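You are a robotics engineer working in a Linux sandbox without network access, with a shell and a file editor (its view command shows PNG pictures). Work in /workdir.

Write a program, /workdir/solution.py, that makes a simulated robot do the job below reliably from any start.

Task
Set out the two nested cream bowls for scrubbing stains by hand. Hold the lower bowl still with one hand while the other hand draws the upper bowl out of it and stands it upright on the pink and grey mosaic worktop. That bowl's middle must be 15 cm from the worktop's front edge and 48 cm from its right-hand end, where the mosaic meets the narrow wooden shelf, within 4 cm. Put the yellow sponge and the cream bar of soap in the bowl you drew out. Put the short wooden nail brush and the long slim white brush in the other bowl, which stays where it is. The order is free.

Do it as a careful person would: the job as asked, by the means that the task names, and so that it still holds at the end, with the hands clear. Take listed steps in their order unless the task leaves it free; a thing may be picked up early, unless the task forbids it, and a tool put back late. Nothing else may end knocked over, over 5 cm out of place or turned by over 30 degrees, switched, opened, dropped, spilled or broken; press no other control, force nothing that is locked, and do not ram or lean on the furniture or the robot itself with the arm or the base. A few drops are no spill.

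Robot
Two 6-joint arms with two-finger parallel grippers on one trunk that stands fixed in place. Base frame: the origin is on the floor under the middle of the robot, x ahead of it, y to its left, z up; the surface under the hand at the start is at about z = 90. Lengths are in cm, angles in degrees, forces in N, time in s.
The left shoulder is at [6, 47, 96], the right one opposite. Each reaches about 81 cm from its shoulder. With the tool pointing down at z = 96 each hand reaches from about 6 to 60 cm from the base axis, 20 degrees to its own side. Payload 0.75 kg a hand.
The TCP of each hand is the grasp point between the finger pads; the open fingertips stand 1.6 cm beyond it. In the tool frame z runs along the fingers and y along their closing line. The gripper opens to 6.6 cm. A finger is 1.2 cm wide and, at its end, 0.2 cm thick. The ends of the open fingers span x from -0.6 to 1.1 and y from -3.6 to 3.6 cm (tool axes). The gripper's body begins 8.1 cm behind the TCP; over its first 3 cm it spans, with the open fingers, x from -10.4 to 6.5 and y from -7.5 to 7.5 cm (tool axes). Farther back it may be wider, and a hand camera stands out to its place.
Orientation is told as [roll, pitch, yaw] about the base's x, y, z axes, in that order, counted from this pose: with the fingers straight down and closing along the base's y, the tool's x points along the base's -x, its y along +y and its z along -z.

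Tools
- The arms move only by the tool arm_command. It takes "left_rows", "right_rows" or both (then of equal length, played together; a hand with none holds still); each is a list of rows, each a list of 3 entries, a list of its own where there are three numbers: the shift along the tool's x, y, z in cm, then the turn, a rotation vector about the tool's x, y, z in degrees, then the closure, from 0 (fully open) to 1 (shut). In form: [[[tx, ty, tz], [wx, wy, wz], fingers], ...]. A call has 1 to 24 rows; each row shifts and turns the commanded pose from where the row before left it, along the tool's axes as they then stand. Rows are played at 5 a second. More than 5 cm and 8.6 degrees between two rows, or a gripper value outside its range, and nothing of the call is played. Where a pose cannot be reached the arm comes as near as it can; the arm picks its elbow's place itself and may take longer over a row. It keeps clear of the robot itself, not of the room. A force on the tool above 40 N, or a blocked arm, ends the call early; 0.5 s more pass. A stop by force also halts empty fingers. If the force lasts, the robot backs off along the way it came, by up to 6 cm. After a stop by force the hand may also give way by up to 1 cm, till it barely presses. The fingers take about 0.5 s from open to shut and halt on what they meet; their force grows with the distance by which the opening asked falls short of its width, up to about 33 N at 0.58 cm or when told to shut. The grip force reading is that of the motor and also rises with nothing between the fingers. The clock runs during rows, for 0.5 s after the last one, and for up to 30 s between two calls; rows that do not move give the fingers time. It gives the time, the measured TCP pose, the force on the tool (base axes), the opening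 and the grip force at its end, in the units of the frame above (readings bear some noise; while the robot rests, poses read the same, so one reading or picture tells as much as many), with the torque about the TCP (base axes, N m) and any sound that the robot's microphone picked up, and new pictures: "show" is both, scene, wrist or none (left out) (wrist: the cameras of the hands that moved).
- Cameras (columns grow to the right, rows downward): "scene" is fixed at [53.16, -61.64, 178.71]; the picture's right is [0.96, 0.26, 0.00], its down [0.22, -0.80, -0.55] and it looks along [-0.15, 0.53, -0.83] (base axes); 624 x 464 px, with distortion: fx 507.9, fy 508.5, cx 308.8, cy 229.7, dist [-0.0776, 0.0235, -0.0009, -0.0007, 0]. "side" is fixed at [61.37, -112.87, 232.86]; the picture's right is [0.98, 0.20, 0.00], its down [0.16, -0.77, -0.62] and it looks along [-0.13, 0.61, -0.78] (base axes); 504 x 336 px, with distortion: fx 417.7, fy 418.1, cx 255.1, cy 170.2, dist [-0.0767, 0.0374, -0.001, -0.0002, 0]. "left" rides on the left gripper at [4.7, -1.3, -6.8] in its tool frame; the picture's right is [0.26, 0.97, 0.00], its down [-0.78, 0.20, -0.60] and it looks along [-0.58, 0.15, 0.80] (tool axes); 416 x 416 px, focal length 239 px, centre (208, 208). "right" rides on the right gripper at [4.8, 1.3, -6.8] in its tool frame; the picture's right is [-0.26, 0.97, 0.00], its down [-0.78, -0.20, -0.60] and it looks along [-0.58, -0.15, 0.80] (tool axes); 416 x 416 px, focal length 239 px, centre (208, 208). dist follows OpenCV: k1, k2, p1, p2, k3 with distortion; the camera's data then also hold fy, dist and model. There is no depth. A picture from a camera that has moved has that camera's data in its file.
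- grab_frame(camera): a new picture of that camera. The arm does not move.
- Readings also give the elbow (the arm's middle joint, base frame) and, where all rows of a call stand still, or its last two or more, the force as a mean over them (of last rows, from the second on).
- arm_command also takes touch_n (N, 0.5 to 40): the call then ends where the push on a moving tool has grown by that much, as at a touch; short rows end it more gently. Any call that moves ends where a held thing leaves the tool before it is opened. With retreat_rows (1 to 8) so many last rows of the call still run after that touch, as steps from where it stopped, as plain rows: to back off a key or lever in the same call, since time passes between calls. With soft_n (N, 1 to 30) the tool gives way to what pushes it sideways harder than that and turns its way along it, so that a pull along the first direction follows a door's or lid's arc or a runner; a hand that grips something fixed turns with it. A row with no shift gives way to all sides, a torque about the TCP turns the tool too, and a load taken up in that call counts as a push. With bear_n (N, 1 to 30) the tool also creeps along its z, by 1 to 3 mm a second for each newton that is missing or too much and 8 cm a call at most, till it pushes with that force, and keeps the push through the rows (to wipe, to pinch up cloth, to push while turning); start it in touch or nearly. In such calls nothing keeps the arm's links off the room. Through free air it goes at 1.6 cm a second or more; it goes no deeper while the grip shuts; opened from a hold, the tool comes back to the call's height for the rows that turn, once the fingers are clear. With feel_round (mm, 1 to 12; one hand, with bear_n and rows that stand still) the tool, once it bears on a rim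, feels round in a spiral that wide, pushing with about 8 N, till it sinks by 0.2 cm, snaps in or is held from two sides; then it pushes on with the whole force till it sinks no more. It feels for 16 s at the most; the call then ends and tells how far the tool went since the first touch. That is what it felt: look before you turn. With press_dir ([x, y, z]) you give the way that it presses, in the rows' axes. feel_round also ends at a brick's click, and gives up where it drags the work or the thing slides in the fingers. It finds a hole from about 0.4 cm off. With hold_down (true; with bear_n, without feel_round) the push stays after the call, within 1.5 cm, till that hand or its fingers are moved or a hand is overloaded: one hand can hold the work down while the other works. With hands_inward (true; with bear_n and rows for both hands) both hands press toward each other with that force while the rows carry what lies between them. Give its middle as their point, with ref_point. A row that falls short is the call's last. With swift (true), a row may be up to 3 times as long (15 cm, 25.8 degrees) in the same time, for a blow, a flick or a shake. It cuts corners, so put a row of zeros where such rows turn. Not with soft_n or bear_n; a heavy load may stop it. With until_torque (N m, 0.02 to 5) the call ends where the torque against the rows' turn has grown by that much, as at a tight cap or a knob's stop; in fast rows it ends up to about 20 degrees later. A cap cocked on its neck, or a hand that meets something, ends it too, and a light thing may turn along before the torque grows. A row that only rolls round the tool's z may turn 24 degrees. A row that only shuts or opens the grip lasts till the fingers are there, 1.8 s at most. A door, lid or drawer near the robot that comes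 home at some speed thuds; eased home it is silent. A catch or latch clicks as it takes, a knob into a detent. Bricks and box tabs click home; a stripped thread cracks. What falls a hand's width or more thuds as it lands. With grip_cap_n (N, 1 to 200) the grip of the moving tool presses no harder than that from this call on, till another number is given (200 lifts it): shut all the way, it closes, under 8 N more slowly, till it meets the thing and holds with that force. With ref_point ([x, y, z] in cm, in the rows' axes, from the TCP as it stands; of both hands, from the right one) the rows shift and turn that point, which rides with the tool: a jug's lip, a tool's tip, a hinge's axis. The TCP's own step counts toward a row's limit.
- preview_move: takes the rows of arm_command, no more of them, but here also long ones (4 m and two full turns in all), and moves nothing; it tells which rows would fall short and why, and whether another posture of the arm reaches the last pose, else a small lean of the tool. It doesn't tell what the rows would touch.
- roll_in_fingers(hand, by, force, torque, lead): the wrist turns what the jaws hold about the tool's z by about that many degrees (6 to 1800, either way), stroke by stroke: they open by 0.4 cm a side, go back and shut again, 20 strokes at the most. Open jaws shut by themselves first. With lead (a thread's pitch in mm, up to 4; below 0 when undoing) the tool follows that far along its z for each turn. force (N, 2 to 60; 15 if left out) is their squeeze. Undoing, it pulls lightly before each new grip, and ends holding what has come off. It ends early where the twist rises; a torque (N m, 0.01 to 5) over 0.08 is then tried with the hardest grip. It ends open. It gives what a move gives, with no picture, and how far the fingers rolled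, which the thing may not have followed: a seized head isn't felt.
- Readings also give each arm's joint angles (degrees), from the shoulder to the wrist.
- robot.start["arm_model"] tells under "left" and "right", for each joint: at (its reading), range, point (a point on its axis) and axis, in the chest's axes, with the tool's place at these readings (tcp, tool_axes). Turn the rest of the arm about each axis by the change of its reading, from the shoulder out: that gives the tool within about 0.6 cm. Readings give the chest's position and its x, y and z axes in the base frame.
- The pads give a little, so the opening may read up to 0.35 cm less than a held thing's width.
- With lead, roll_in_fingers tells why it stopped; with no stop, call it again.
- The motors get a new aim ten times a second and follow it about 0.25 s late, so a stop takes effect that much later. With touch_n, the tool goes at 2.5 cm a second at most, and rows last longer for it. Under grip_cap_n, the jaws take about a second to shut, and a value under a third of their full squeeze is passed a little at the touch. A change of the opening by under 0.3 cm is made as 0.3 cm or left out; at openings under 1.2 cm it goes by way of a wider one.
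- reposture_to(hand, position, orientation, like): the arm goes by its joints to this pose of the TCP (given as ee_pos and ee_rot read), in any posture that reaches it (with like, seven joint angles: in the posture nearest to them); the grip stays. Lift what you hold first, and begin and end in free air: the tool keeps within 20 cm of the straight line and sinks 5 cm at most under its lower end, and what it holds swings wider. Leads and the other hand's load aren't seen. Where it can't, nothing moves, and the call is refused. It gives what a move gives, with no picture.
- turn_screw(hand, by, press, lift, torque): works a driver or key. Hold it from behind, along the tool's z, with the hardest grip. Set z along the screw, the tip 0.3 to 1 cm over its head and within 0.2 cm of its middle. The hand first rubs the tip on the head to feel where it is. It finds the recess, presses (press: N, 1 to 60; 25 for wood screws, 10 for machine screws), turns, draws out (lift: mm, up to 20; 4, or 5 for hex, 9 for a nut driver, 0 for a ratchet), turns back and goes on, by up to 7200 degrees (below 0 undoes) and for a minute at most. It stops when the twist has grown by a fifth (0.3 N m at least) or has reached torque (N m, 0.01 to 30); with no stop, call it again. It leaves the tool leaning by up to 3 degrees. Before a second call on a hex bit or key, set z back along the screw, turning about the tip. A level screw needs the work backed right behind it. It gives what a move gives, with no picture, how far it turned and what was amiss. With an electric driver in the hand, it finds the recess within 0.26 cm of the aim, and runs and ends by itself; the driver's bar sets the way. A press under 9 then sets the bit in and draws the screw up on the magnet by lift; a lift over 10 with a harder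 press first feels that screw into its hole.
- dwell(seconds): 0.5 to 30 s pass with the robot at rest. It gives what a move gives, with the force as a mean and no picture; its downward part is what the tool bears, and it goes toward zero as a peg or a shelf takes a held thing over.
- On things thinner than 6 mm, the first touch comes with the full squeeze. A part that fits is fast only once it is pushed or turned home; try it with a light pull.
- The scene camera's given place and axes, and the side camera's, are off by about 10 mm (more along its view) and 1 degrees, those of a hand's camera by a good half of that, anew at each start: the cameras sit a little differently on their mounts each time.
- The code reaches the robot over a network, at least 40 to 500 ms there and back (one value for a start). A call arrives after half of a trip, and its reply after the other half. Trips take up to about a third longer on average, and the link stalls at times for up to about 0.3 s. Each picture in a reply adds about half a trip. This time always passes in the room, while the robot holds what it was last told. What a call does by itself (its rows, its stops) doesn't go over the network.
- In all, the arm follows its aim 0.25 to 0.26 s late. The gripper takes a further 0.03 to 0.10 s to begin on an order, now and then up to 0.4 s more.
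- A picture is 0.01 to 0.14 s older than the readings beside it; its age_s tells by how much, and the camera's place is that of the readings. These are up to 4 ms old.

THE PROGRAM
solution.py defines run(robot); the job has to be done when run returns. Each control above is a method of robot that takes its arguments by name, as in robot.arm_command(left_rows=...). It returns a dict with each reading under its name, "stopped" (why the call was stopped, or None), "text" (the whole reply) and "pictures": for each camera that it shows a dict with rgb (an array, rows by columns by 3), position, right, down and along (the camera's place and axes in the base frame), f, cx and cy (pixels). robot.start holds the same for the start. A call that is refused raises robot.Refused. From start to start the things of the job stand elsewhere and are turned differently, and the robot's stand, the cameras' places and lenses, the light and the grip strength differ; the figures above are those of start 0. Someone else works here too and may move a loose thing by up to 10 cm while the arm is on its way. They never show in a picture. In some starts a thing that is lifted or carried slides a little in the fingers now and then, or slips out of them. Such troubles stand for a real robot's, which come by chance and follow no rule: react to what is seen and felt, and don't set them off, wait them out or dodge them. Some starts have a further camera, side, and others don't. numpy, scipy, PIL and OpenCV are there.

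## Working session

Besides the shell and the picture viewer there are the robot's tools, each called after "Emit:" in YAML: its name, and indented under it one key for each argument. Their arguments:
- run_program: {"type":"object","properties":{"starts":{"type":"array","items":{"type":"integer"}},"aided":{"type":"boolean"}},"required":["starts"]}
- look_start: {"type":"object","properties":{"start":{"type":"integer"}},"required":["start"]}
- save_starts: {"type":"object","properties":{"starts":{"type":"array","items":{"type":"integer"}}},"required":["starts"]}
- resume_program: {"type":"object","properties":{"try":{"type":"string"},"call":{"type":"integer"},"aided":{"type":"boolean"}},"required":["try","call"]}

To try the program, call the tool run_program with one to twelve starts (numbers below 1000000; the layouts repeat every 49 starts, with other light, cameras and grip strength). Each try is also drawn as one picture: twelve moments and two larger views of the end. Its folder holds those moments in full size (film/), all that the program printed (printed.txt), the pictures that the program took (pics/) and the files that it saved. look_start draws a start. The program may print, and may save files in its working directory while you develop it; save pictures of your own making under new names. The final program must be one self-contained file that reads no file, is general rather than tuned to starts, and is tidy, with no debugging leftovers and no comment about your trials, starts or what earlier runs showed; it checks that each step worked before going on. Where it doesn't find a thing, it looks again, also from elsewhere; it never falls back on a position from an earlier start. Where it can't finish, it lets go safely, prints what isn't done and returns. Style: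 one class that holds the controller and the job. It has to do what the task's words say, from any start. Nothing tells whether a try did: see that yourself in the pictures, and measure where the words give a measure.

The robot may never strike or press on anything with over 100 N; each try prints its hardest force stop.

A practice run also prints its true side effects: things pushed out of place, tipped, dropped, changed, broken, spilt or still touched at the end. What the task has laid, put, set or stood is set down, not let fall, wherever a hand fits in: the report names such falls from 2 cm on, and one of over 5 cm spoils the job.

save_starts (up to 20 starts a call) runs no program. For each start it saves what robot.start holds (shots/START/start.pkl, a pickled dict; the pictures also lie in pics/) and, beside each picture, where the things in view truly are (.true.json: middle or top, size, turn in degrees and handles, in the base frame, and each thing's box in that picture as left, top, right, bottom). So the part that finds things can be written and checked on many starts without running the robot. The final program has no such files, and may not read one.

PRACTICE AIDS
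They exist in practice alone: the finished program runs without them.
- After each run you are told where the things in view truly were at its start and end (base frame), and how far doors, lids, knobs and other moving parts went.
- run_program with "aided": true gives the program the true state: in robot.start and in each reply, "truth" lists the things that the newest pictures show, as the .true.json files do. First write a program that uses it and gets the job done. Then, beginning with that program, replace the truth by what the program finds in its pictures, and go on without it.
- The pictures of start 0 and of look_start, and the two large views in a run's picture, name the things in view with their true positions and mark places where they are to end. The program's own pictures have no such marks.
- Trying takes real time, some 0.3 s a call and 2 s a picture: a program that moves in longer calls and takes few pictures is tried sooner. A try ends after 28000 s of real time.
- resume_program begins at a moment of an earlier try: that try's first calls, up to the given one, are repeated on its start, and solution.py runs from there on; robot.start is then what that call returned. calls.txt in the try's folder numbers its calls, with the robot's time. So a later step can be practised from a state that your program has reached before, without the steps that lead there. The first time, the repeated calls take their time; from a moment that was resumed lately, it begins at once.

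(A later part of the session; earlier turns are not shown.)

```bash
cd /workdir && cat src/d_control.py src/x_dev.py src/x_exp5.py dl.py det1.py replay.py
```

```text
# ---------------------------------------------------------------- the controller

HANDS = ('left', 'right')
DOWN = np.diag([-1.0, 1.0, -1.0])
FULL_WIDTH = 6.6
# How far the shoulder and the elbow trail their commands at the least, in degrees.
FRICTION = np.array([0.8, 0.3])


class Trouble(Exception):
    """A step has failed in a way that the job can't recover from."""


def attitude(lean, yaw):
    """Tool axes: pointing down and turned by yaw, then tilted so that the fingers point along the
    horizontal vector lean, by its length in degrees."""
    return turn(np.cross(lean, UP)) @ turn(UP * yaw) @ DOWN


def lean_and_yaw(axes, about):
    """The inverse of attitude, with the yaw within half a turn of about."""
    flat = axes[:, 2] * [1, 1, 0]
    lean = flat / max(np.linalg.norm(flat), 1e-9) * np.degrees(np.arctan2(np.linalg.norm(flat), -axes[2, 2]))
    upright = turn(np.cross(lean, UP)).T @ axes @ DOWN
    yaw = np.degrees(np.arctan2(upright[1, 0], upright[0, 0]))
    return lean, (yaw - about + 180) % 360 - 180 + about


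class Job:
    """Poses are in the worktop's frame: from the mosaic's front right corner, x to the back, y to the left."""

    def __init__(self, robot):
        self.robot = robot
        self.reply = robot.start
        self.origin, self.axes = np.zeros(3), np.eye(3)
        self.aim, self.sent, self.lead = {}, {}, {}
        self.closure = dict.fromkeys(HANDS, 0.0)
        self.offset = {hand: np.zeros(3) for hand in HANDS}
        self.skew = {hand: np.zeros(3) for hand in HANDS}
        self.located = dict.fromkeys(HANDS, False)
        self.mount, self.mount_fit, self.mount_views = {}, dict.fromkeys(HANDS, 0.0), {hand: [] for hand in HANDS}
        self.fixed = {}
        self.shoulder, self.links = {}, {}

    # ------------------------------------------------------------ where the hands are

    def read(self, hand):
        """The fingertips' pose as the motors tell it."""
        axes = Rotation.from_euler('xyz', self.reply[hand + '_ee_rot'], degrees=True).as_matrix() @ DOWN
        place = np.array(self.reply[hand + '_ee_pos']) + axes @ TIP
        return (place - self.origin) @ self.axes, self.axes.T @ axes

    def width(self, hand):
        return self.reply[hand + '_gripper_width']

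    def wrist(self, hand, place, axes):
        """From the shoulder to the wrist."""
        return place - axes @ (TIP + UP * self.links[hand][2]) - self.shoulder[hand]

    def skew_axes(self, hand, place, axes):
        """The directions in which the joints' play turns the hand: two level ones and the tool's own."""
        out = unit(self.wrist(hand, place, axes) * [1, 1, 0])
        return np.column_stack([out, np.cross(UP, out), axes[:, 2]])

    def pose(self, hand):
        """The fingertips' pose, corrected by what the hand's camera last showed."""
        place, axes = self.read(hand)
        return place + self.offset[hand], turn(self.skew_axes(hand, place, axes) @ self.skew[hand]) @ axes

    def as_read(self, hand, place, axes):
        """The reading at which the hand truly has this pose."""
        return place - self.offset[hand], turn(-self.skew_axes(hand, place, axes) @ self.skew[hand]) @ axes

    def arm(self, hand, place, axes):
        """For a pose as read: from the shoulder to the elbow, from there to the wrist, and the joints' axis."""
        upper, fore, _ = self.links[hand]
        wrist = self.wrist(hand, place, axes)
        reach, side = np.linalg.norm(wrist), unit(np.cross(UP, wrist))
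        rise = np.arccos(np.clip((upper ** 2 + reach ** 2 - fore ** 2) / (2 * upper * reach), -1, 1))
        elbow = upper * (np.cos(rise) * wrist + np.sin(rise) * np.cross(wrist, side)) / reach
        return elbow, wrist - elbow, side

    def strain(self, hand, place, axes):
        """How awkward a true pose is for the arm: 0 at ease, 1 near the limit of its reach or of its wrist."""
        elbow, forearm, side = self.arm(hand, *self.as_read(hand, place, axes))
        spare = self.links[hand][:2].sum() - np.linalg.norm(elbow + forearm)
        hinge = np.cross(forearm, axes[:, 2])
        bend = np.degrees(np.arctan2(np.linalg.norm(hinge), forearm @ axes[:, 2])) * np.sign(hinge @ side)
        roll = np.degrees(np.arctan2(hinge @ axes[:, 0], hinge @ axes[:, 1]))
        return max(0, (5 - spare) / 4, (38 - bend) / 18, (bend - 105) / 16, (abs(roll) - 120) / 35)

    def facing(self, hand, place):
        """The direction from the hand's shoulder to a place, in degrees."""
        x, y, _ = place - self.shoulder[hand]
        return np.degrees(np.arctan2(y, x))

    # ------------------------------------------------------------ moving

    def take_aim(self, hand):
        """The robot has set its commanded pose to the measured one."""
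        self.aim[hand] = self.sent[hand] = self.read(hand)
        self.lead[hand] = np.zeros(2)

    def row_to(self, hand, place, axes):
        """The row that moves the aim here. The shoulder and the elbow are led on against their friction."""
        arms = [self.arm(hand, *pose) for pose in (self.aim[hand], (place, axes))]
        slopes = np.array([[np.arcsin(-unit(link)[2]) for link in arm[:2]] for arm in arms])
        shoulder, forearm = np.degrees(slopes[1] - slopes[0])
        self.lead[hand] = np.clip(self.lead[hand] + 6 * np.array([shoulder, forearm - shoulder]), -FRICTION, FRICTION)
        self.aim[hand] = place, axes
        elbow, _, side = arms[1]
        for pivot, lead in zip((elbow, 0), self.lead[hand][::-1]):
            swing, pivot = turn(side * lead), self.shoulder[hand] + pivot
            place, axes = pivot + swing @ (place - pivot), swing @ axes
        last, last_axes = self.sent[hand]
        self.sent[hand] = place, axes
        shift = place - axes @ TIP - (last - last_axes @ TIP)
        return [(shift @ last_axes).tolist(), turn_vector(last_axes.T @ axes).tolist(), self.closure[hand]]

    def rows_to(self, hand, goal, goal_axes, step):
        start, axes = self.aim[hand]
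        lean, yaw = lean_and_yaw(axes, self.facing(hand, start))
        goal_lean, goal_yaw = lean_and_yaw(goal_axes, self.facing(hand, goal))
        swing = np.hypot(np.linalg.norm(goal_lean - lean), goal_yaw - yaw)
        count = int(max(np.linalg.norm(goal - start) / step, swing / min(6.0, 3 * step + 1))) + 1
        return [self.row_to(hand, start + share * (goal - start),
                            attitude(lean + share * (goal_lean - lean), yaw + share * (goal_yaw - yaw)))
                for share in np.arange(1, count + 1) / count]

    def play(self, hand, path, step=3.0, width=None, rest=0, **options):
        """Take the aim through poses as the motors tell them. Returns why the robot stopped early, or None."""
        if width is not None:
            self.closure[hand] = float(np.clip(1 - width / FULL_WIDTH, 0, 1))
        rows = [row for pose in path for row in self.rows_to(hand, *pose, step)]
        rows += [[[0, 0, 0], [0, 0, 0], self.closure[hand]]] * rest
        for first in range(0, len(rows), 24):
            self.reply = self.robot.arm_command(**{hand + '_rows': rows[first:first + 24]}, **options)
            if self.reply['stopped']:
                self.take_aim(hand)
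                break
        return self.reply['stopped']

    def move(self, hand, *poses, **options):
        """Go through these true poses."""
        return self.play(hand, [self.as_read(hand, *pose) for pose in poses], **options)

    def nudge(self, hand, place, axes, **options):
        """Go to a true pose nearby, allowing for the lag that the hand has now."""
        now, now_axes = self.pose(hand)
        aim, aim_axes = self.aim[hand]
        return self.play(hand, [(aim + place - now, axes @ now_axes.T @ aim_axes)], **options)

    def shift(self, hand, by, **options):
        place, axes = self.pose(hand)
        return self.nudge(hand, place + by, axes, **options)

    def settle(self, hand, place, axes, tolerance=0.15, tries=4, step=1.5):
        """Work off the lag of the soft joints. False if the hand doesn't get to this true pose."""
        for _ in range(tries):
            if np.linalg.norm(place - self.pose(hand)[0]) < tolerance or self.nudge(hand, place, axes, step=step, rest=1):
                break
        return np.linalg.norm(place - self.pose(hand)[0]) < 2 * tolerance

    def set_fingers(self, hand, width, rest=2, **options):
        self.play(hand, [], width=width, rest=rest + 1, **options)

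    # ------------------------------------------------------------ looking

    def given_view(self, picture):
        axes = np.column_stack([picture['right'], picture['down'], picture['along']])
        return make_view(picture, (np.array(picture['position']) - self.origin) @ self.axes, self.axes.T @ axes)

    def picture(self, camera):
        return self.robot.grab_frame(camera=camera)['pictures'][camera]

    def look(self, hand):
        """A view of the hand's camera with its true pose, which also corrects the hand's; None if the
        mosaic isn't recognised."""
        picture = self.picture(hand)
        place, axes = self.read(hand)
        if self.mount_fit[hand] < 0.97 and len(self.mount_views[hand]) < 8 and self.width(hand) > FULL_WIDTH - 0.1:
            view = self.given_view(picture)
            self.mount_views[hand].append({**view, 'p': (view['p'] - place) @ axes, 'R': axes.T @ view['R']})
            mount, fit = fit_mount(self.mount_views[hand][-3:], self.width(hand))
            if fit > self.mount_fit[hand]:
                self.mount[hand], self.mount_fit[hand] = mount, fit
        mount = self.mount[hand]
        guess, guess_axes = self.pose(hand)
        view = make_view(picture, guess + guess_axes @ mount['p'], guess_axes @ mount['R'])
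        view['hidden'] = finger_mask(mount, self.width(hand))
        view = register(view, view['hidden'], 3 if self.located[hand] else 9)
        if view is None:
            return None
        true_axes = view['R'] @ mount['R'].T
        true_place = view['p'] - true_axes @ mount['p']
        if np.linalg.norm(true_place - guess) > (1.6 if self.located[hand] else 4.5):
            return None
        self.offset[hand] = true_place - place
        self.skew[hand] = np.linalg.solve(self.skew_axes(hand, place, axes), turn_vector(true_axes @ axes.T))
        self.located[hand] = True
        return view

    def set_up(self):
        """Find the worktop in the fixed cameras' pictures and take its frame."""
        start = self.robot.start
        pictures = {name: start['pictures'][name] for name in ('scene', 'side') if name in start['pictures']}
        for name, picture in pictures.items():
            self.origin, self.axes = np.zeros(3), np.eye(3)
            self.origin, self.axes = find_worktop(self.given_view(picture), 90.0)
            given = self.given_view(picture)
            view = register(given, np.zeros(given['rgb'].shape[:2], bool), 3)
            if view is not None and view['quality'][1] > 300:
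                break
        else:
            raise Trouble('the mosaic worktop was not found')
        yaw = turn_vector(self.axes @ given['R'] @ view['R'].T)[2]
        self.axes = turn(UP * yaw * (abs(yaw) > 3))
        self.origin[:2] = (picture['position'] - self.axes @ view['p'])[:2]
        chest, chest_axes = np.array(start['chest position']), np.array(start['chest axes'])
        for hand in HANDS:
            model = start['arm_model'][hand]
            joints = np.array([model['point'][1], model['point'][3], model['point'][5], model['tcp']])
            self.shoulder[hand] = (chest + joints[0] @ chest_axes - self.origin) @ self.axes
            self.links[hand] = np.linalg.norm(np.diff(joints, axis=0), axis=1)
            self.take_aim(hand)


import pickle
class Tap:
    """Development only: records every reply."""
    def __init__(s,robot): s.r=robot; s.start=robot.start; s.Refused=robot.Refused; s.log=[('start',{},robot.start)]
    def __getattr__(s,n):
        def f(**k):
            r=getattr(s.r,n)(**k); s.log.append((n,k,r)); return r
        return f
def say(j,h,tag):
    p,R=j.pose(h); r=j.reply
    t=[x for x in r.get('truth',[]) if x['name']=='cereal bowl']; o=j.true_o
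    print(tag,h,'n',len(j.robot.log)-1,'tip',p.round(2),'lag',(j.read(h)[0]-j.aim[h][0]).round(2),'F',r[h+'_wrist_force'],'w',r[h+'_gripper_width'],r[h+'_grasp_force'],[((np.array(x['centre'])-o).round(1).tolist(),x['tilt']) for x in t],r['stopped'] or '')
def bowls(j):
    t=sorted([x for x in j.reply.get('truth',[]) if x['name']=='cereal bowl'],key=lambda x:x['centre'][2])
    return [np.array(x['centre'])-j.true_o for x in t]
def run(robot):
    j=Job(Tap(robot)); T=robot.start['truth']; w=[t for t in T if t['name']=='mosaic worktop'][0]['top']; j.true_o=np.array([w[0]-26,w[1]-34,90])
    B=bowls(j)[0]; B[2]=0
    j.set_up()
    h='left'
    j.move(h,(np.array([8,58,20.]),attitude(np.zeros(3),-30))); j.look(h)
    j.move(h,(np.array([10,52,16.]),attitude(np.zeros(3),-20))); j.look(h)
    h='right'
    j.move(h,(np.array([10,10,20.]),attitude(np.zeros(3),20))); j.look(h)
    j.move(h,(np.array([6,10,14.]),attitude(np.zeros(3),10))); j.look(h)
    az=-100; out=heading(az); W=1.5; tilt=42
    R=attitude(-out*tilt,az+90); sg=np.sign(R[:,1]@-out)
    def at(r,z): return B+out*r+UP*z-R[:,1]*j.width(h)/2*sg
    def tell(tag):
        j.look(h); b=bowls(j); B[:2]=b[0][:2]
        p,Rr=j.pose(h); f=p+Rr[:,1]*j.width(h)/2*sg-B; r=j.reply
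        print(len(j.robot.log)-1,'%s: r %.2f z %.2f t %.2f tilt %.1f'%(tag,f@out,f[2],f@np.cross(UP,out),np.degrees(np.arccos(-Rr[2,2]))),'B',B[:2].round(1),'up %.2f'%((b[-1]-b[0])@-out),[x['tilt'] for x in r['truth'] if x['name']=='cereal bowl'],'lag',(j.read(h)[0]-j.aim[h][0]).round(2),'off',j.offset[h].round(2),'w',r[h+'_gripper_width'],r[h+'_grasp_force'],r['stopped'] or '')
    j.set_fingers(h,W,rest=0)
    j.move(h,(at(10,11),R)); tell('near')
    j.settle(h,at(8.4,8.4),R); tell('8.4 8.4')
    j.settle(h,at(7.7,7.4),R,.08); tell('7.7 7.4')
    for k in range(2): j.settle(h,at(6.8,7.15),R,.08,step=.3); tell('6.8 7.15')
    for k in range(4): j.shift(h,-UP*.25-out*.12,rest=1); tell('down')
    j.set_fingers(h,0,rest=3,grip_cap_n=8); tell('shut')
    j.play(h,[],rest=3); tell('shut')
    h='left'
    az=120; out=heading(az); R=attitude(-out*20,az-90); U=bowls(j)[-1]; U[2]=0; print(j.strain(h,U+out*7+UP*7,R))
    G=U+out*6.8+UP*7.0
    j.move(h,(G-R[:,2]*6,R),width=3); j.look(h)
    j.settle(h,G-R[:,2]*3,R); j.look(h); say(j,h,'over')
    j.settle(h,G,R); j.look(h); say(j,h,'down %s'%G.round(2))
    j.set_fingers(h,0,rest=4,grip_cap_n=200); j.look(h); say(j,h,'shut')
    for k in range(4): j.shift(h,UP*(1+k*.6),step=.7); j.look(h); say(j,h,'lift'); print('   right',j.width('right'),j.reply['right_grasp_force'])
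    j.picture('scene')
    j.shift(h,np.array([15,48,0])-U,step=1.5); j.look(h); say(j,h,'carried')
    j.shift(h,-UP*6,step=1); j.look(h); say(j,h,'low')
    for k in range(6):
        j.shift(h,-UP*.7); j.look(h); say(j,h,'lower')
    j.set_fingers(h,2.5); j.look(h); say(j,h,'open'); j.shift(h,-R[:,2]*6,step=1.5); j.move(h,(np.array([10,64,20.]),attitude(np.zeros(3),0)),width=6.6); j.look(h)
    h='right'; out=heading(-100); j.set_fingers(h,1.8); j.shift(h,-j.pose(h)[1][:,2]*5,step=1); j.look(h); say(j,h,'end')
    # close-ups
    for h,n in(('right','stain brush'),('right','nail brush'),('left','soap bar'),('left','sponge')):
        c=np.array([t for t in T if t['name']==n][0]['centre'])-j.true_o; c[2]=0
        f=j.facing(h,c)
        j.shift(h,UP*(13-j.pose(h)[0][2]),width=6.6)
        for y in(-75,0,75):
            R=attitude(heading(f)*(15 if n!='sponge' else 30),f+y); p=c-R[:,2]*(6 if n!='sponge' else 10)+UP*3+R[:,0]*1
            if j.strain(h,p,R)<1: j.move(h,(p,R)); j.look(h)
    pickle.dump(j.robot.log,open('log.pkl','wb'))
    print('-'*1500)
import pickle,glob
for f in('a_mosaic','b_fingers','c1_colour'): exec(open(f'src/{f}.py').read())
def data(*names):
    D=[]
    for n in names:
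        for f in sorted(glob.glob(f'data/{n}.pkl')): D+=pickle.load(open(f,'rb'))
    for d in D: v=d['view']; v['rgb']=v['rgb'].astype(np.float32); v['log']=np.log(v['rgb']+6)
    return D
def tr(d,name):
    L=[t for t in d['truth'] if t['name']==name]
    return [(np.array(t['centre'])-d['o'],t.get('yaw',0),t) for t in L]
from dl import *
import time,collections,sys
np.set_printoptions(precision=2,suppress=True,linewidth=200)
NM={'sponge':('sponge',90),'soap':('soap bar',90),'nail brush':('nail brush',0),'white brush':('stain brush',90),'stack':('cereal bowl',0)}
from summ2 import truth
S=data('shots'); by=collections.defaultdict(list)
for d in S: by[d['n']].append(d)
E=collections.defaultdict(list); t0=time.time()
for s,ds in by.items():
    if sys.argv[1]!='both': ds=[d for d in ds if d['hand']==sys.argv[1]]
    if not ds: continue
    V=[add_colours(d['view']) for d in ds]; cov=[]; T=truth(s)
    for k in('stack','sponge','soap','nail brush','white brush'):
        sc,p,y=search(V,k,cov); p2,y2,db,sh=fit_lying(V,k,p,y,cov)
        if k=='stack': cov=parts_at(k,p2,np.eye(3))
        t=T.get({'stack':'lower'}.get(k,NM[k][0]))
        if t is None: print(s,k,'no truth',sc); continue
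        c=np.array(t['centre'])-ds[0]['o']; ty=t.get('yaw',0)+NM[k][1]; per=360 if k=='white brush' else 180
        dy=0 if k=='stack' else (y2-ty+per/2)%per-per/2; e=((p2-c)@turn(UP*ty))[:2]
        E[k].append([sc,sh,db,*e,dy])
        if np.linalg.norm(e)>.8 or abs(dy)>6: print(s,k,'score %.2f share %.2f doubt %.2f'%(sc,sh,db),e,round(dy),c[:2])
print(time.time()-t0)
for k in E: a=np.array(E[k]); print(k,*np.percentile(a,[0,10,50,90,100],axis=0).T)
import pickle,sys,io,contextlib,os,numpy as np
class Fake:
    class Refused(Exception): pass
    def __init__(s,L): s.L=L; s.i=0; s.start=L[0][2]
    def __getattr__(s,n):
        def f(**k):
            s.i+=1; assert s.L[s.i][0]==n,(s.i,n,s.L[s.i][0]); return s.L[s.i][2]
        return f
def views(run):
    L=pickle.load(open(f'runs/{run}/log.pkl','rb')); G={}; exec(open(f'runs/{run}/solution.py').read(),G)
    F=Fake(L); out=[]; old=G['Job'].look
    w=[t for t in L[0][2]['truth'] if t['name']=='mosaic worktop'][0]['top']; o=np.array([w[0]-26,w[1]-34,90])
    def look(s,h,*a,**k):
        v=old(s,h,*a,**k)
        if v is not None: out.append(dict(view={k:v[k] for k in v if k!='log'},truth=L[F.i][2].get('truth',[]),o=o,n=F.i,hand=h,run=run))
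        else: print('none',F.i,h,file=sys.stderr)
        return v
    G['Job'].look=look; d=os.getcwd(); os.chdir('/tmp')
    with contextlib.redirect_stdout(io.StringIO()): G['run'](F)
    os.chdir(d); return out
if __name__=='__main__':
    os.makedirs('data',exist_ok=True)
    for r in sys.argv[1:]: V=views(r); print(r,len(V)); pickle.dump(V,open(f'data/{r}.pkl','wb'))
```

View /workdir/start0/pics/000_scene.png

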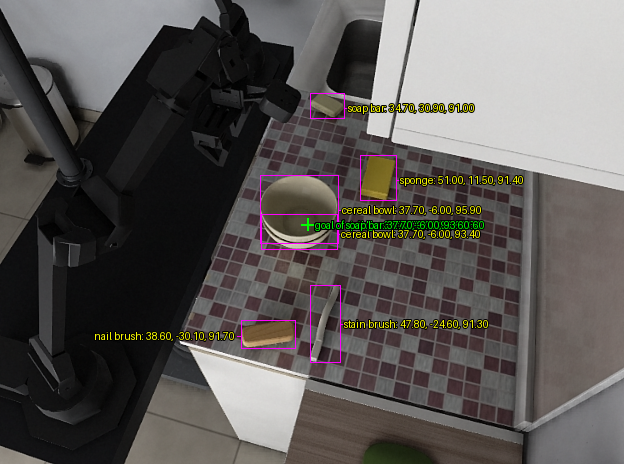

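```bash
cd /workdir && cat summ2.py mkshots.py show1.py grid.py; cat shots/3/pics/*scene*.true.json | head -c 3500; ls runs/011_start0 runs/011_start0/pics | head -80; cat runs/011_start0/printed.txt | head -60; cat src/x_exp6.py
```

```text
import json,pickle,glob,sys
import numpy as np
def truth(s):
    T={}
    for f in glob.glob(f'shots/{s}/pics/*.true.json'):
        for t in json.load(open(f))['things']:
            n=t['name']
            if n=='cereal bowl': n= 'upper' if t['centre'][2]>94.5 else 'lower'
            T[n]=t
    return T
if __name__=='__main__':
  for s in range(40):
    d=pickle.load(open(f'shots/{s}/start.pkl','rb'))
    T=truth(s)
    w=np.array(T['mosaic worktop']['top'][:2])
    o=w-[23,31]
    f=lambda n:(np.round(np.array(T[n]['centre'][:2])-o,1).tolist(),T[n].get('yaw')) if n in T else None
    print(s,'S' if 'side' in d['pictures'] else '-',w,T['mosaic worktop']['yaw'],T['mosaic worktop']['top'][2],'bowl',f('lower'),'sp',f('sponge'),'soap',f('soap bar'),'nail',f('nail brush'),'stain',f('stain brush'),[n for n in T if n not in('lower','upper','sponge','soap bar','nail brush','stain brush','mosaic worktop','tap spout')])
import pickle,json
exec(open('src/a_mosaic.py').read()+open('src/b_fingers.py').read())
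from summ2 import truth
out=[]
for s in range(40):
    d=pickle.load(open(f'shots/{s}/start.pkl','rb')); T=truth(s); w=T['mosaic worktop']['top']; o=np.array([w[0]-26,w[1]-34,90])
    for n in('scene','side'):
        pic=d['pictures'][n]; v=make_view(pic,np.array(pic['position'])-o,np.column_stack([pic['right'],pic['down'],pic['along']]))
        v['hidden']=np.zeros(v['rgb'].shape[:2],bool); v=register(v,v['hidden'],3)
        if v is None: print('none',s,n); continue
        v['rgb']=v['rgb'].astype(np.uint8); del v['log']
        out.append(dict(view=v,truth=json.load(open(f'shots/{s}/pics/000_{n}.true.json'))['things'],o=o,n=s,hand=n,run='shots'))
pickle.dump(out,open('data/shots.pkl','wb'))
from dl import *
import sys
S=data('shots'); ims=[]
for s in map(int,sys.argv[1:]):
    for d in S:
        if d['n']==s and d['hand']=='scene':
            v=add_colours(d['view']); 
            from summ2 import truth
            t=truth(s)['stain brush']; c=np.array(t['centre'])-d['o']
            g=ground_grid((c[0]-13,c[0]+13),(c[1]-13,c[1]+13),10)[::-1,::-1]+UP*1.2; px=project(v,g)
            e=evidence(v,'white brush',np.zeros_like(v['hidden']))
            a=np.stack([sample(v['rgb'][...,k],px) for k in(2,1,0)],-1); b=np.repeat((sample(e,px)*127+128)[...,None],3,2)
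            im=np.vstack([a,b]).astype(np.uint8).copy(); cv2.putText(im,str(s),(5,15),0,.6,(0,255,255),2); ims.append(im)
n=6
while len(ims)%n: ims.append(ims[0]*0)
cv2.imwrite('v/s1.png',np.vstack([np.hstack(ims[i:i+n]) for i in range(0,len(ims),n)]))
import sys,cv2,numpy as np
def grid(fs,out,n=4,sc=1.0):
    ims=[]
    for f in fs:
        im=cv2.imread(f); im=cv2.resize(im,None,fx=sc,fy=sc,interpolation=cv2.INTER_CUBIC if sc>1 else cv2.INTER_AREA); cv2.putText(im,f.split('/')[-1][:-4],(5,15),0,0.5,(0,255,255),1); ims.append(im)
    H=max(i.shape[0] for i in ims);W=max(i.shape[1] for i in ims)
    while len(ims)%n: ims.append(np.zeros((H,W,3),np.uint8))
    ims=[np.pad(i,((0,H-i.shape[0]),(0,W-i.shape[1]),(0,0))) for i in ims]
    cv2.imwrite(out,np.vstack([np.hstack(ims[i:i+n]) for i in range(0,len(ims),n)]))
if __name__=='__main__': grid(sys.argv[4:],sys.argv[1],int(sys.argv[2]),float(sys.argv[3]))
{"time_s": 0.0, "things": [{"name": "cereal bowl", "centre": [43.6, -1.0, 93.4], "size": [15.0, 14.8, 6.8], "yaw": -90.0, "tilt": 0, "foot_top_z": [90.0, 96.8], "box": [251, 245, 333, 286]}, {"name": "cereal bowl", "centre": [43.6, -1.0, 95.9], "size": [15.0, 14.8, 6.8], "yaw": -108.0, "tilt": 0, "foot_top_z": [92.5, 99.3], "box": [250, 209, 333, 279]}, {"name": "mosaic worktop", "top": [54.0, 4.0, 90.0], "size": [62.0, 46.0], "yaw": -90.0}, {"name": "nail brush", "centre": [46.3, -14.1, 91.7], "size": [9.5, 3.6, 3.4], "yaw": 1.0, "tilt": 0, "foot_top_z": [90.0, 93.4], "box": [288, 307, 343, 334]}, {"name": "stain brush", "centre": [43.4, -23.1, 91.3], "size": [1.9, 15.6, 2.6], "yaw": 78.0, "tilt": 0, "foot_top_z": [89.9, 92.6], "box": [257, 362, 350, 381]}, {"name": "sponge", "centre": [56.0, 16.5, 91.4], "corners": [[58.9, 11.6, 91.4], [58.9, 20.3, 91.1], [53.1, 20.3, 91.1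], [53.1, 11.6, 91.1]], "top_z": 93.6, "box": [329, 172, 363, 216]}, {"name": "soap bar", "centre": [42.1, 32.7, 91.0], "size": [4.6, 7.4, 2.0], "yaw": 122.0, "tilt": 0, "foot_top_z": [90.0, 92.0], "box": [257, 137, 293, 163]}]}runs/011_start0:
calls.txt
film
film.png
log.pkl
pics
printed.txt
solution.py

runs/011_start0/pics:
000_left.json
000_left.png
000_right.json
000_right.png
000_scene.json
000_scene.png
000_side.json
000_side.png
003_right.json
003_right.png
006_right.json
006_right.png
010_right.json
010_right.png
014_right.json
014_right.png
022_right.json
022_right.png
028_right.json
028_right.png
034_right.json
034_right.png
037_right.json
037_right.png
044_right.json
044_right.png
050_right.json
050_right.png
055_right.json
055_right.png
062_right.json
062_right.png
068_right.json
068_right.png
073_right.json
073_right.png
080_right.json
080_right.png
086_right.json
086_right.png
092_right.json
092_right.png
097_right.json
097_right.png
101_right.json
101_right.png
108_right.json
108_right.png
114_right.json
114_right.png
119_right.json
119_right.png
124_right.json
124_right.png
131_right.json
131_right.png
137_right.json
137_right.png
141_right.json
141_right.png
148_right.json
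148_right.png
154_right.json
154_right.png
158_right.json
158_right.png
163_right.json
163_right.png
169_right.json
169_right.png
8 near az -100 tilt 42: r 9.84 z 10.26 B [14.7 29. ] up 0.00 [0, 0] lag [-0.19 -0.14  0.13] w 2.02 0.0 
18 push: r 6.81 z 7.37 B [14.7 29. ] up 0.31 [0, 0] lag [-0.09 -0.11 -0.21] w 2.0 0.1 
28  over 6.9: r 6.90 z 7.30 B [14.7 29. ] up 0.41 [0, 0] lag [ 0.01 -0.01 -0.04] w 2.02 0.1 
31    end k=1: r 6.86 z 7.05 B [14.7 29. ] up 0.41 [0, 0] lag [-0.23  0.02  0.29] w 2.03 0.7 
42  over 7.0: r 6.93 z 7.21 B [14.7 29. ] up 0.41 [0, 0] lag [-0.08  0.02 -0.41] w 2.02 0.1 
46    end k=2: r 6.93 z 7.04 B [14.7 29. ] up 0.41 [0, 0] lag [ 0.03 -0.03  0.45] w 2.07 1.5 
57  over 7.15: r 7.22 z 7.24 B [14.7 29. ] up 0.41 [0, 0] lag [-0.17  0.   -0.09] w 2.02 0.1 
61    end k=2: r 7.14 z 6.94 B [14.8 29.1] up 0.41 [0, 0] lag [ 0.08 -0.08  0.38] w 2.04 0.9 
72  over 7.35: r 7.41 z 7.12 B [14.8 29.2] up 0.31 [0, 0] lag [-0.14 -0.   -0.32] w 2.02 0.1 
77    end k=3: r 7.27 z 6.75 B [14.8 29.2] up 0.31 [0, 0] lag [ 0.02 -0.22  0.52] w 2.04 0.8 
81 near az -125 tilt 34: r 10.13 z 9.55 B [14.8 29.2] up 0.39 [0, 0] lag [ 0.15 -0.09 -0.24] w 2.02 0.1 
90 push: r 7.18 z 7.29 B [15.  29.5] up 0.39 [0, 0] lag [-0.06 -0.09 -0.12] w 2.02 0.0 
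100  over 6.9: r 6.98 z 7.32 B [15.  29.7] up 0.30 [0, 0] lag [-0.02 -0.15 -0.18] w 2.02 0.0 
104    end k=2: r 6.87 z 7.05 B [15.  29.8] up 0.44 [0, 0] lag [ 0.23 -0.21  0.84] w 2.02 0.0 
115  over 7.0: r 7.04 z 7.20 B [15.  29.8] up 0.44 [0, 0] lag [-0.11 -0.12 -0.27] w 2.02 0.1 
119    end k=2: r 7.04 z 7.03 B [15.1 30. ] up 0.44 [0, 0] lag [-0.06 -0.16  0.46] w 2.0 0.0 
130  over 7.15: r 7.16 z 7.21 B [15.2 30. ] up 0.39 [0, 0] lag [-0.19 -0.03 -0.06] w 2.02 0.1 
134    end k=2: r 7.16 z 6.97 B [15.2 30.1] up 0.44 [0, 0] lag [-0.13 -0.23  0.4 ] w 2.0 0.0 
138 near az -150 tilt 42: r 9.68 z 10.09 B [15.2 30.1] up 0.37 [0, 0] lag [0.1  0.06 0.03] w 2.02 0.0 
148 push: r 6.88 z 7.38 B [15.2 30.1] up 0.37 [0, 0] lag [-0.06 -0.22 -0.04] w 1.99 0.1 
158  over 6.9: r 6.99 z 7.44 B [15.3 30.2] up 0.32 [0, 0] lag [-0.06 -0.05 -0.05] w 2.02 0.0 
162    end k=2: r 6.75 z 7.02 B [15.3 30.2] up 0.37 [0, 0] lag [-0.03  0.13  0.67] w 2.04 0.8 
170  over 7.0: r 7.05 z 7.04 B [15.3 30.2] up 0.32 [0, 0] lag [-0.01 -0.02 -0.28] w 2.02 0.1 
174    end k=2: r 6.94 z 7.03 B [15.3 30.2] up 0.46 [0, 0] lag [-0.18  0.12  0.4 ] w 2.03 0.7 
----------------------------------------------------------------------------------------------------------------------------------------------------------------------------------------------------------------------------------------------------------------------------------------------------------------------------------------------------------------------------------------------------------------------------------------------------------------------------------------------------------------------------------------------------------------------------------------------------------------------------------------------------------------------------------------------------------------------------------------------------------------------------------------------------------------------------------------------------------------------------------------------------------------------------------------------------------------------------------------------------------------------------------------------------------------------------------------------------------------------------------------------------------------------------------------------------------------------------------------------------------------------------------------------------------------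--------------------------------------------------------------------------------------------------------------------------------------------------------------------------------------------------------------------------------------------
def bowls(j):
    t=sorted([x for x in j.reply.get('truth',[]) if x['name']=='cereal bowl'],key=lambda x:x['centre'][2])
    return [np.array(x['centre'])-j.true_o for x in t]
def run(robot):
    j=Job(Tap(robot)); T=robot.start['truth']; w=[t for t in T if t['name']=='mosaic worktop'][0]['top']; j.true_o=np.array([w[0]-26,w[1]-34,90])
    B=bowls(j)[0]; B[2]=0
    j.set_up()
    h='right'
    j.move('left',(np.array([8,58,20.]),attitude(np.zeros(3),-30)))
    j.move(h,(np.array([10,10,20.]),attitude(np.zeros(3),20))); j.look(h)
    j.move(h,(np.array([6,10,14.]),attitude(np.zeros(3),10))); j.look(h)
    W=2.0
    j.set_fingers(h,W,rest=0)
    for az,tilt,rs in((-100,42,(6.9,7.0,7.15,7.35)),(-125,34,(6.9,7.0,7.15)),(-150,42,(6.9,7.0))):
        out=heading(az); R=attitude(-out*tilt,az+90); sg=np.sign(R[:,1]@-out)
        def at(r,z): return B+out*r+UP*z-R[:,1]*j.width(h)/2*sg
        def tell(tag):
            j.look(h); b=bowls(j); B[:2]=b[0][:2]
            p,Rr=j.pose(h); f=p+Rr[:,1]*j.width(h)/2*sg-B; r=j.reply
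            print(len(j.robot.log)-1,'%s: r %.2f z %.2f'%(tag,f@out,f[2]),'B',B[:2].round(1),'up %.2f'%((b[-1]-b[0])@-out),[x['tilt'] for x in r['truth'] if x['name']=='cereal bowl'],'lag',(j.read(h)[0]-j.aim[h][0]).round(2),'w',r[h+'_gripper_width'],r[h+'_grasp_force'],r['stopped'] or '')
        j.move(h,(at(10,10),R)); tell('near az %s tilt %s'%(az,tilt))
        j.settle(h,at(8.2,7.8),R); j.look(h)
        j.settle(h,at(7.5,7.45),R,.08); j.settle(h,at(6.8,7.4),R,.08,step=.3); tell('push')
        for r in rs:
            j.settle(h,at(r,7.5),R,.05); j.look(h); j.settle(h,at(r,7.25),R,.05); tell(' over %s'%r)
            for k in range(6):
                z0=j.pose(h)[0][2]; l0=(j.read(h)[0]-j.aim[h][0])[2]
                j.nudge(h,at(r-max(0,k-1)*.1,7.0-k*.2),R,rest=1)
                if k and j.pose(h)[0][2]>z0-.04 and (j.read(h)[0]-j.aim[h][0])[2]>l0+.25: break
            tell('   end k=%d'%k)
            j.shift(h,UP*1.0+out*.2,step=.3)
        j.shift(h,UP*2+out*2)
    pickle.dump(j.robot.log,open('log.pkl','wb'))
    print('-'*1500)
```

```bash
cd /workdir && cut -c1-260 runs/010_start0/printed.txt | head -60; python summ2.py | cut -c1-230
```

```text
11 near: r 9.72 z 11.04 t -0.19 tilt 42.5 B [14.7 29. ] up 0.00 [0, 0] lag [-0.18  0.03 -0.06] off [-0.38 -0.09  0.03] w 1.46 0.1 
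15 8.4 8.4: r 8.36 z 8.47 t 0.04 tilt 41.8 B [14.7 29. ] up 0.00 [0, 0] lag [-0.04 -0.14 -0.29] off [-0.4  -0.12  0.06] w 1.46 0.2 
20 7.7 7.4: r 7.66 z 7.32 t -0.12 tilt 41.9 B [14.7 29. ] up 0.00 [0, 0] lag [-0.07 -0.18 -0.23] off [-0.41 -0.1   0.05] w 1.46 0.0 
25 6.8 7.15: r 6.75 z 7.08 t -0.04 tilt 42.0 B [14.7 29. ] up 0.41 [0, 0] lag [ 0.08 -0.04 -0.08] off [-0.41 -0.1   0.05] w 1.46 0.1 
29 6.8 7.15: r 6.81 z 7.18 t -0.02 tilt 41.9 B [14.7 29. ] up 0.41 [0, 0] lag [-0.09 -0.05 -0.22] off [-0.38 -0.11  0.07] w 1.46 0.0 
31 down: r 6.79 z 7.06 t 0.04 tilt 42.2 B [14.7 29. ] up 0.41 [0, 0] lag [-0.03 -0.17 -0.09] off [-0.4  -0.1   0.07] w 1.46 0.1 
33 down: r 6.75 z 7.05 t 0.06 tilt 42.4 B [14.7 29. ] up 0.41 [0, 0] lag [-0.02 -0.25  0.14] off [-0.41 -0.1   0.07] w 1.47 0.6 
35 down: r 6.70 z 7.05 t 0.06 tilt 42.5 B [14.7 29. ] up 0.41 [0, 0] lag [-0.04 -0.32  0.41] off [-0.4  -0.11  0.05] w 1.47 0.8 
37 down: r 6.68 z 7.05 t 0.14 tilt 42.7 B [14.7 29.1] up 0.33 [0, 0] lag [ 0.05 -0.33  0.63] off [-0.42 -0.1   0.06] w 1.48 1.5 
39 shut: r 6.77 z 7.03 t 0.09 tilt 43.6 B [14.8 29.2] up 0.31 [0, 0] lag [ 0.12 -0.09  0.81] off [-0.42 -0.1   0.08] w 0.86 17.1 
41 shut: r 6.75 z 7.03 t 0.09 tilt 43.6 B [14.8 29.2] up 0.31 [0, 0] lag [ 0.13 -0.08  0.82] off [-0.43 -0.09  0.07] w 0.86 16.6 
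0
over left n 48 tip [10.85 36.4   9.61] lag [ 0.08  0.07 -1.04] F [0.5, -1.5, -2.8] w 3.0 0.1 [([14.8, 29.2, 3.4], 0), ([14.9, 29.5, 5.9], 0)] 
down [11.5  35.39  7.  ] left n 53 tip [11.49 35.3   7.19] lag [ 0.22  0.1  -1.07] F [-11.4, 17.9, -6.7] w 3.0 0.1 [([14.8, 29.3, 3.4], 0), ([14.9, 29.5, 5.9], 0)] 
shut left n 55 tip [11.56 35.4   7.13] lag [ 0.26  0.2  -1.11] F [-1.2, 2.8, 2.8] w 0.94 33.1 [([14.9, 29.3, 3.4], 0), ([15.1, 29.5, 5.9], 0)] 
lift left n 57 tip [11.51 35.41  7.65] lag [ 0.24  0.24 -1.64] F [-8.0, 11.8, -13.7] w 0.96 33.5 [([14.9, 29.4, 3.4], 0), ([15.1, 29.6, 6.1], 2)] 
   right 0.72 11.8
lift left n 59 tip [11.41 35.36  8.9 ] lag [ 0.1   0.19 -1.98] F [-4.2, 5.5, -15.7] w 0.36 33.0 [([14.9, 29.6, 3.4], 0), ([14.9, 29.9, 6.6], 5)] 
   right 0.61 8.0
lift left n 61 tip [11.41 35.21 11.24] lag [ 0.05  0.1  -1.76] F [-8.4, 13.3, -13.1] w 0.3 33.4 [([15.1, 30.3, 3.4], 0), ([15.1, 29.6, 9.5], 6)] 
   right 0.0 19.0
lift left n 63 tip [11.37 35.24 14.31] lag [ 0.03  0.09 -1.56] F [-14.5, 23.3, -15.7] w 0.3 32.9 [([15.1, 30.3, 3.4], 0), ([15.1, 29.6, 12.5], 6)] 
   right 0.0 18.6
carried left n 66 tip [11.59 53.83 14.76] lag [ 0.06 -0.07 -1.03] F [14.0, -11.9, 3.0] w 0.3 32.9 [([15.1, 30.3, 3.4], 0), ([15.4, 48.1, 13.0], 6)] 
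low left n 68 tip [11.51 54.1   9.07] lag [ 0.03  0.22 -0.74] F [0.9, -0.8, 4.9] w 0.3 32.6 [([15.1, 30.3, 3.4], 0), ([15.3, 48.5, 7.3], 6)] 
lower left n 70 tip [11.35 54.06  8.38] lag [-0.17  0.18 -0.69] F [1.8, -0.7, 5.4] w 0.3 32.3 [([15.1, 30.3, 3.4], 0), ([15.1, 48.4, 6.7], 6)] 
lower left n 72 tip [11.31 54.08  7.7 ] lag [-0.2   0.22 -0.68] F [1.2, -1.4, 4.4] w 0.3 32.8 [([15.1, 30.3, 3.4], 0), ([15.1, 48.4, 6.0], 6)] 
lower left n 74 tip [11.33 54.04  6.99] lag [-0.21  0.17 -0.7 ] F [2.2, -1.7, 5.3] w 0.3 32.9 [([15.1, 30.3, 3.4], 0), ([15.1, 48.4, 5.3], 6)] 
lower left n 76 tip [11.29 54.08  6.22] lag [-0.21  0.2  -0.73] F [1.2, -0.7, 4.8] w 0.3 33.0 [([15.1, 30.3, 3.4], 0), ([15.0, 48.4, 4.5], 6)] 
lower left n 78 tip [11.31 54.07  5.56] lag [-0.21  0.18 -0.78] F [1.4, -1.8, 5.1] w 0.3 33.0 [([15.1, 30.3, 3.4], 0), ([15.0, 48.4, 3.8], 6)] 
lower left n 80 tip [11.42 54.04  5.37] lag [-0.07  0.11 -0.31] F [0.5, 0.3, 11.0] w 0.3 33.0 [([15.1, 30.3, 3.4], 0), ([15.2, 48.2, 3.8], 6)] 
open left n 82 tip [11.4  54.03  4.99] lag [-0.1   0.15 -0.63] F [-1.5, 1.1, 4.9] w 2.5 0.0 [([15.1, 30.3, 3.4], 0), ([15.6, 48.3, 3.4], 0)] 
end right n 88 tip [12.92 19.06  9.4 ] lag [-0.05  0.11 -0.21] F [12.2, 7.9, -2.2] w 1.79 0.1 [([15.1, 30.3, 3.4], 0), ([15.6, 48.3, 3.4], 0)] 
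--------------------------------------------------------------------------------------------------------------------------------------------------------------------------------------------------------------------------------------------------------------------
0 S [49. -1.] -90.0 90.0 bowl ([11.7, 26.0], -90.0) sp ([25.0, 43.5], None) soap ([8.7, 62.9], 67.0) nail ([12.6, 1.9], 24.0) stain ([21.8, 7.4], 177.0) []
1 S [49. -6.] -90.0 90.0 bowl ([12.4, 26.0], -90.0) sp ([25.0, 43.5], None) soap ([17.0, 59.0], 101.0) nail ([17.4, 13.0], -90.0) stain ([11.7, 2.9], 78.0) []
2 S [54.  4.] -90.0 90.0 bowl ([12.1, 26.0], -90.0) sp ([25.0, 43.5], None) soap ([21.4, 61.3], -71.0) nail ([21.0, -0.3], -164.0) stain ([1.7, 5.6], 171.0) []
3 S [54.  4.] -90.0 90.0 bowl ([12.6, 26.0], -90.0) sp ([25.0, 43.5], None) soap ([11.1, 59.7], 122.0) nail ([15.3, 12.9], 1.0) stain ([12.4, 3.9], 78.0) []
4 S [54. -6.] -90.0 90.0 bowl ([11.4, 26.0], -90.0) sp ([25.0, 43.5], None) soap ([16.1, 61.2], 59.0) nail ([27.6, 19.5], -134.0) stain ([18.3, 2.0], -109.0) []
5 S [54.  4.] -90.0 90.0 bowl ([10.8, 26.0], -90.0) sp ([25.0, 43.5], None) soap ([14.5, 60.6], -55.0) nail ([27.2, 19.2], -72.0) stain ([17.1, 2.7], 28.0) []
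6 S [54. -1.] -90.0 90.0 bowl ([15.0, 26.0], -90.0) sp ([25.0, 43.5], None) soap ([24.0, 59.0], 97.0) nail ([28.1, 4.8], 77.0) stain ([5.9, 7.3], -147.0) []
7 S [54. -1.] -90.0 90.0 bowl ([10.7, 26.0], -90.0) sp ([25.0, 43.5], None) soap ([6.9, 59.8], 21.0) nail ([14.2, 3.5], -178.0) stain ([0.2, 7.2], -179.0) []
8 S [49. -1.] -90.0 90.0 bowl ([11.5, 26.0], -90.0) sp ([25.0, 43.5], None) soap ([16.5, 62.2], 100.0) nail ([16.5, 13.0], -90.0) stain ([2.3, 5.4], -90.0) ['soap box lid']
9 S [49. -1.] -90.0 90.0 bowl ([12.3, 26.0], -90.0) sp ([25.0, 43.5], None) soap ([16.5, 62.0], -88.0) nail ([29.0, 10.8], -144.0) stain ([4.8, 10.6], -118.0) []
10 S [49. -1.] -90.0 90.0 bowl ([12.3, 26.0], -90.0) sp ([25.0, 43.5], None) soap ([17.1, 62.4], 24.0) nail ([16.9, 0.7], -92.0) stain ([2.5, 12.3], -104.0) ['detergent drawer', 'soap box lid']
11 S [49. -1.] -90.0 90.0 bowl ([11.1, 26.0], -90.0) sp ([25.0, 43.5], None) soap ([16.6, 60.2], 171.0) nail ([25.4, 8.6], -95.0) stain ([5.9, 10.1], 89.0) []
12 S [49. -1.] -90.0 90.0 bowl ([11.5, 26.0], -90.0) sp ([25.0, 43.5], None) soap ([22.5, 59.7], 7.0) nail ([5.4, 11.2], 8.0) stain ([7.9, 4.2], 73.0) []
13 S [49. -1.] -90.0 90.0 bowl ([11.0, 26.0], -90.0) sp ([25.0, 43.5], None) soap ([3.4, 60.7], -137.0) nail ([29.5, 15.4], 27.0) stain ([8.4, 3.6], -32.0) []
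14 S [59.  9.] -90.0 90.0 bowl ([12.3, 26.0], -90.0) sp ([25.0, 43.5], None) soap ([12.0, 62.9], 96.0) nail ([21.6, 12.2], 166.0) stain ([10.8, -0.4], 89.0) []
15 S [54. -1.] -90.0 90.0 bowl ([13.4, 26.0], -90.0) sp ([25.0, 43.5], None) soap ([18.7, 62.0], -2.0) nail ([31.6, 7.1], 93.0) stain ([6.4, 7.5], -126.0) []
16 S [54. -1.] -90.0 90.0 bowl ([12.3, 26.0], -90.0) sp ([25.0, 43.5], None) soap ([24.6, 60.4], 3.0) nail ([12.9, 11.3], 14.0) stain ([5.3, 1.7], -77.0) []
17 S [49. -1.] -90.0 90.0 bowl ([15.0, 26.0], -90.0) sp ([25.0, 43.5], None) soap ([11.6, 62.2], 155.0) nail ([30.4, 7.6], 40.0) stain ([3.6, 4.1], 92.0) ['soap box lid']
18 S [49.  4.] -90.0 90.0 bowl ([12.1, 26.0], -90.0) sp ([25.0, 43.5], None) soap ([18.5, 59.8], -154.0) nail ([8.7, 7.6], 41.0) stain ([23.5, 1.2], 55.0) ['soap box lid']
19 S [49.  4.] -90.0 90.0 bowl ([12.2, 26.0], -90.0) sp ([25.0, 43.5], None) soap ([8.3, 61.5], -63.0) nail ([16.1, 11.8], 8.0) stain ([4.1, 2.9], 9.0) ['soap box lid']
20 S [54. -1.] -90.0 90.0 bowl ([12.3, 26.0], -90.0) sp ([25.0, 43.5], None) soap ([8.7, 59.6], 124.0) nail ([21.6, 9.4], 88.0) stain ([4.6, 1.8], 71.0) []
21 S [49. -1.] -90.0 90.0 bowl ([12.9, 26.0], -90.0) sp ([25.0, 43.5], None) soap ([24.3, 62.1], -107.0) nail ([16.0, 0.2], -160.0) stain ([4.8, 3.2], 26.0) []
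22 S [49. -6.] -90.0 90.0 bowl ([11.9, 26.0], -90.0) sp ([25.0, 43.5], None) soap ([22.1, 60.1], -112.0) nail ([21.5, 11.0], 25.0) stain ([12.2, 4.9], -90.0) []
23 S [49.  4.] -90.0 90.0 bowl ([11.8, 26.0], -90.0) sp ([25.0, 43.5], None) soap ([4.4, 60.2], 23.0) nail ([13.5, 10.8], 171.0) stain ([9.9, 3.7], 100.0) ['soap box lid']
24 S [49. -1.] -90.0 90.0 bowl ([11.3, 26.0], -90.0) sp ([25.0, 43.5], None) soap ([16.6, 59.5], -90.0) nail ([23.7, 2.1], -40.0) stain ([6.2, 0.4], 73.0) []
25 S [54. -1.] -90.0 90.0 bowl ([11.5, 26.0], -90.0) sp ([25.0, 43.5], None) soap ([14.7, 62.7], -15.0) nail ([27.5, 7.4], 81.0) stain ([15.7, 7.1], 140.0) []
26 S [49.  4.] -90.0 90.0 bowl ([13.2, 26.0], -90.0) sp ([25.0, 43.5], None) soap ([4.6, 62.0], 4.0) nail ([28.8, 7.7], -80.0) stain ([14.9, 3.7], -117.0) ['soap box lid']
27 S [54.  4.] -90.0 90.0 bowl ([11.9, 26.0], -90.0) sp ([25.0, 43.5], None) soap ([4.3, 60.2], 65.0) nail ([24.9, 24.4], -94.0) stain ([23.7, 2.8], -39.0) []
28 S [54. -6.] -90.0 90.0 bowl ([13.0, 26.0], -90.0) sp ([25.0, 43.5], None) soap ([19.8, 58.8], -82.0) nail ([27.3, 8.4], -3.0) stain ([0.9, 4.3], 18.0) []
29 S [54.  4.] -90.0 90.0 bowl ([11.9, 26.0], -90.0) sp ([25.0, 43.5], None) soap ([2.7, 60.7], -30.0) nail ([28.6, 8.9], -172.0) stain ([19.9, 5.0], 11.0) []
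30 S [54. -1.] -90.0 90.0 bowl ([11.0, 26.0], -90.0) sp ([25.0, 43.5], None) soap ([18.7, 61.9], -172.0) nail ([12.8, 11.0], 0.0) stain ([13.7, 0.1], 93.0) []
31 S [49. -1.] -90.0 90.0 bowl ([15.0, 26.0], -90.0) sp ([25.0, 43.5], None) soap ([20.5, 61.4], 158.0) nail ([27.7, 10.6], -178.0) stain ([-0.2, 11.8], 24.0) []
32 S [49.  4.] -90.0 90.0 bowl ([10.7, 26.0], -90.0) sp ([25.0, 43.5], None) soap ([10.5, 60.7], -175.0) nail ([26.5, 17.6], -91.0) stain ([6.4, 2.9], 130.0) ['soap box lid']
33 S [49. -1.] -90.0 90.0 bowl ([12.2, 26.0], -90.0) sp ([25.0, 43.5], None) soap ([10.0, 59.9], 157.0) nail ([27.2, 9.7], 163.0) stain ([6.3, 5.5], 177.0) []
34 S [49. -1.] -90.0 90.0 bowl ([11.5, 26.0], -90.0) sp ([25.0, 43.5], None) soap ([13.6, 61.5], -26.0) nail ([21.7, 5.0], -165.0) stain ([5.2, -0.8], -75.0) []
35 S [49.  4.] -90.0 90.0 bowl ([13.2, 26.0], -90.0) sp ([25.0, 43.5], None) soap ([10.3, 61.2], 158.0) nail ([27.1, 10.6], 96.0) stain ([18.7, 0.3], 90.0) ['soap box lid']
36 S [49. -6.] -90.0 90.0 bowl ([12.9, 26.0], -90.0) sp ([25.0, 43.5], None) soap ([6.8, 61.0], -71.0) nail ([12.1, 0.5], 180.0) stain ([20.3, 9.1], -98.0) []
37 S [54.  4.] -90.0 90.0 bowl ([10.6, 26.0], -90.0) sp ([25.0, 43.5], None) soap ([13.0, 61.8], 40.0) nail ([24.8, 17.8], -82.0) stain ([12.0, 6.7], 155.0) ['detergent drawer']
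38 S [49. -1.] -90.0 90.0 bowl ([11.8, 26.0], -90.0) sp ([25.0, 43.5], None) soap ([13.4, 60.5], 65.0) nail ([13.9, 2.6], 109.0) stain ([2.9, 6.7], -138.0) []
39 S [54.  4.] -90.0 90.0 bowl ([15.0, 26.0], -90.0) sp ([25.0, 43.5], None) soap ([12.7, 60.3], -27.0) nail ([26.3, 2.5], -68.0) stain ([7.3, 4.2], 28.0) []
```

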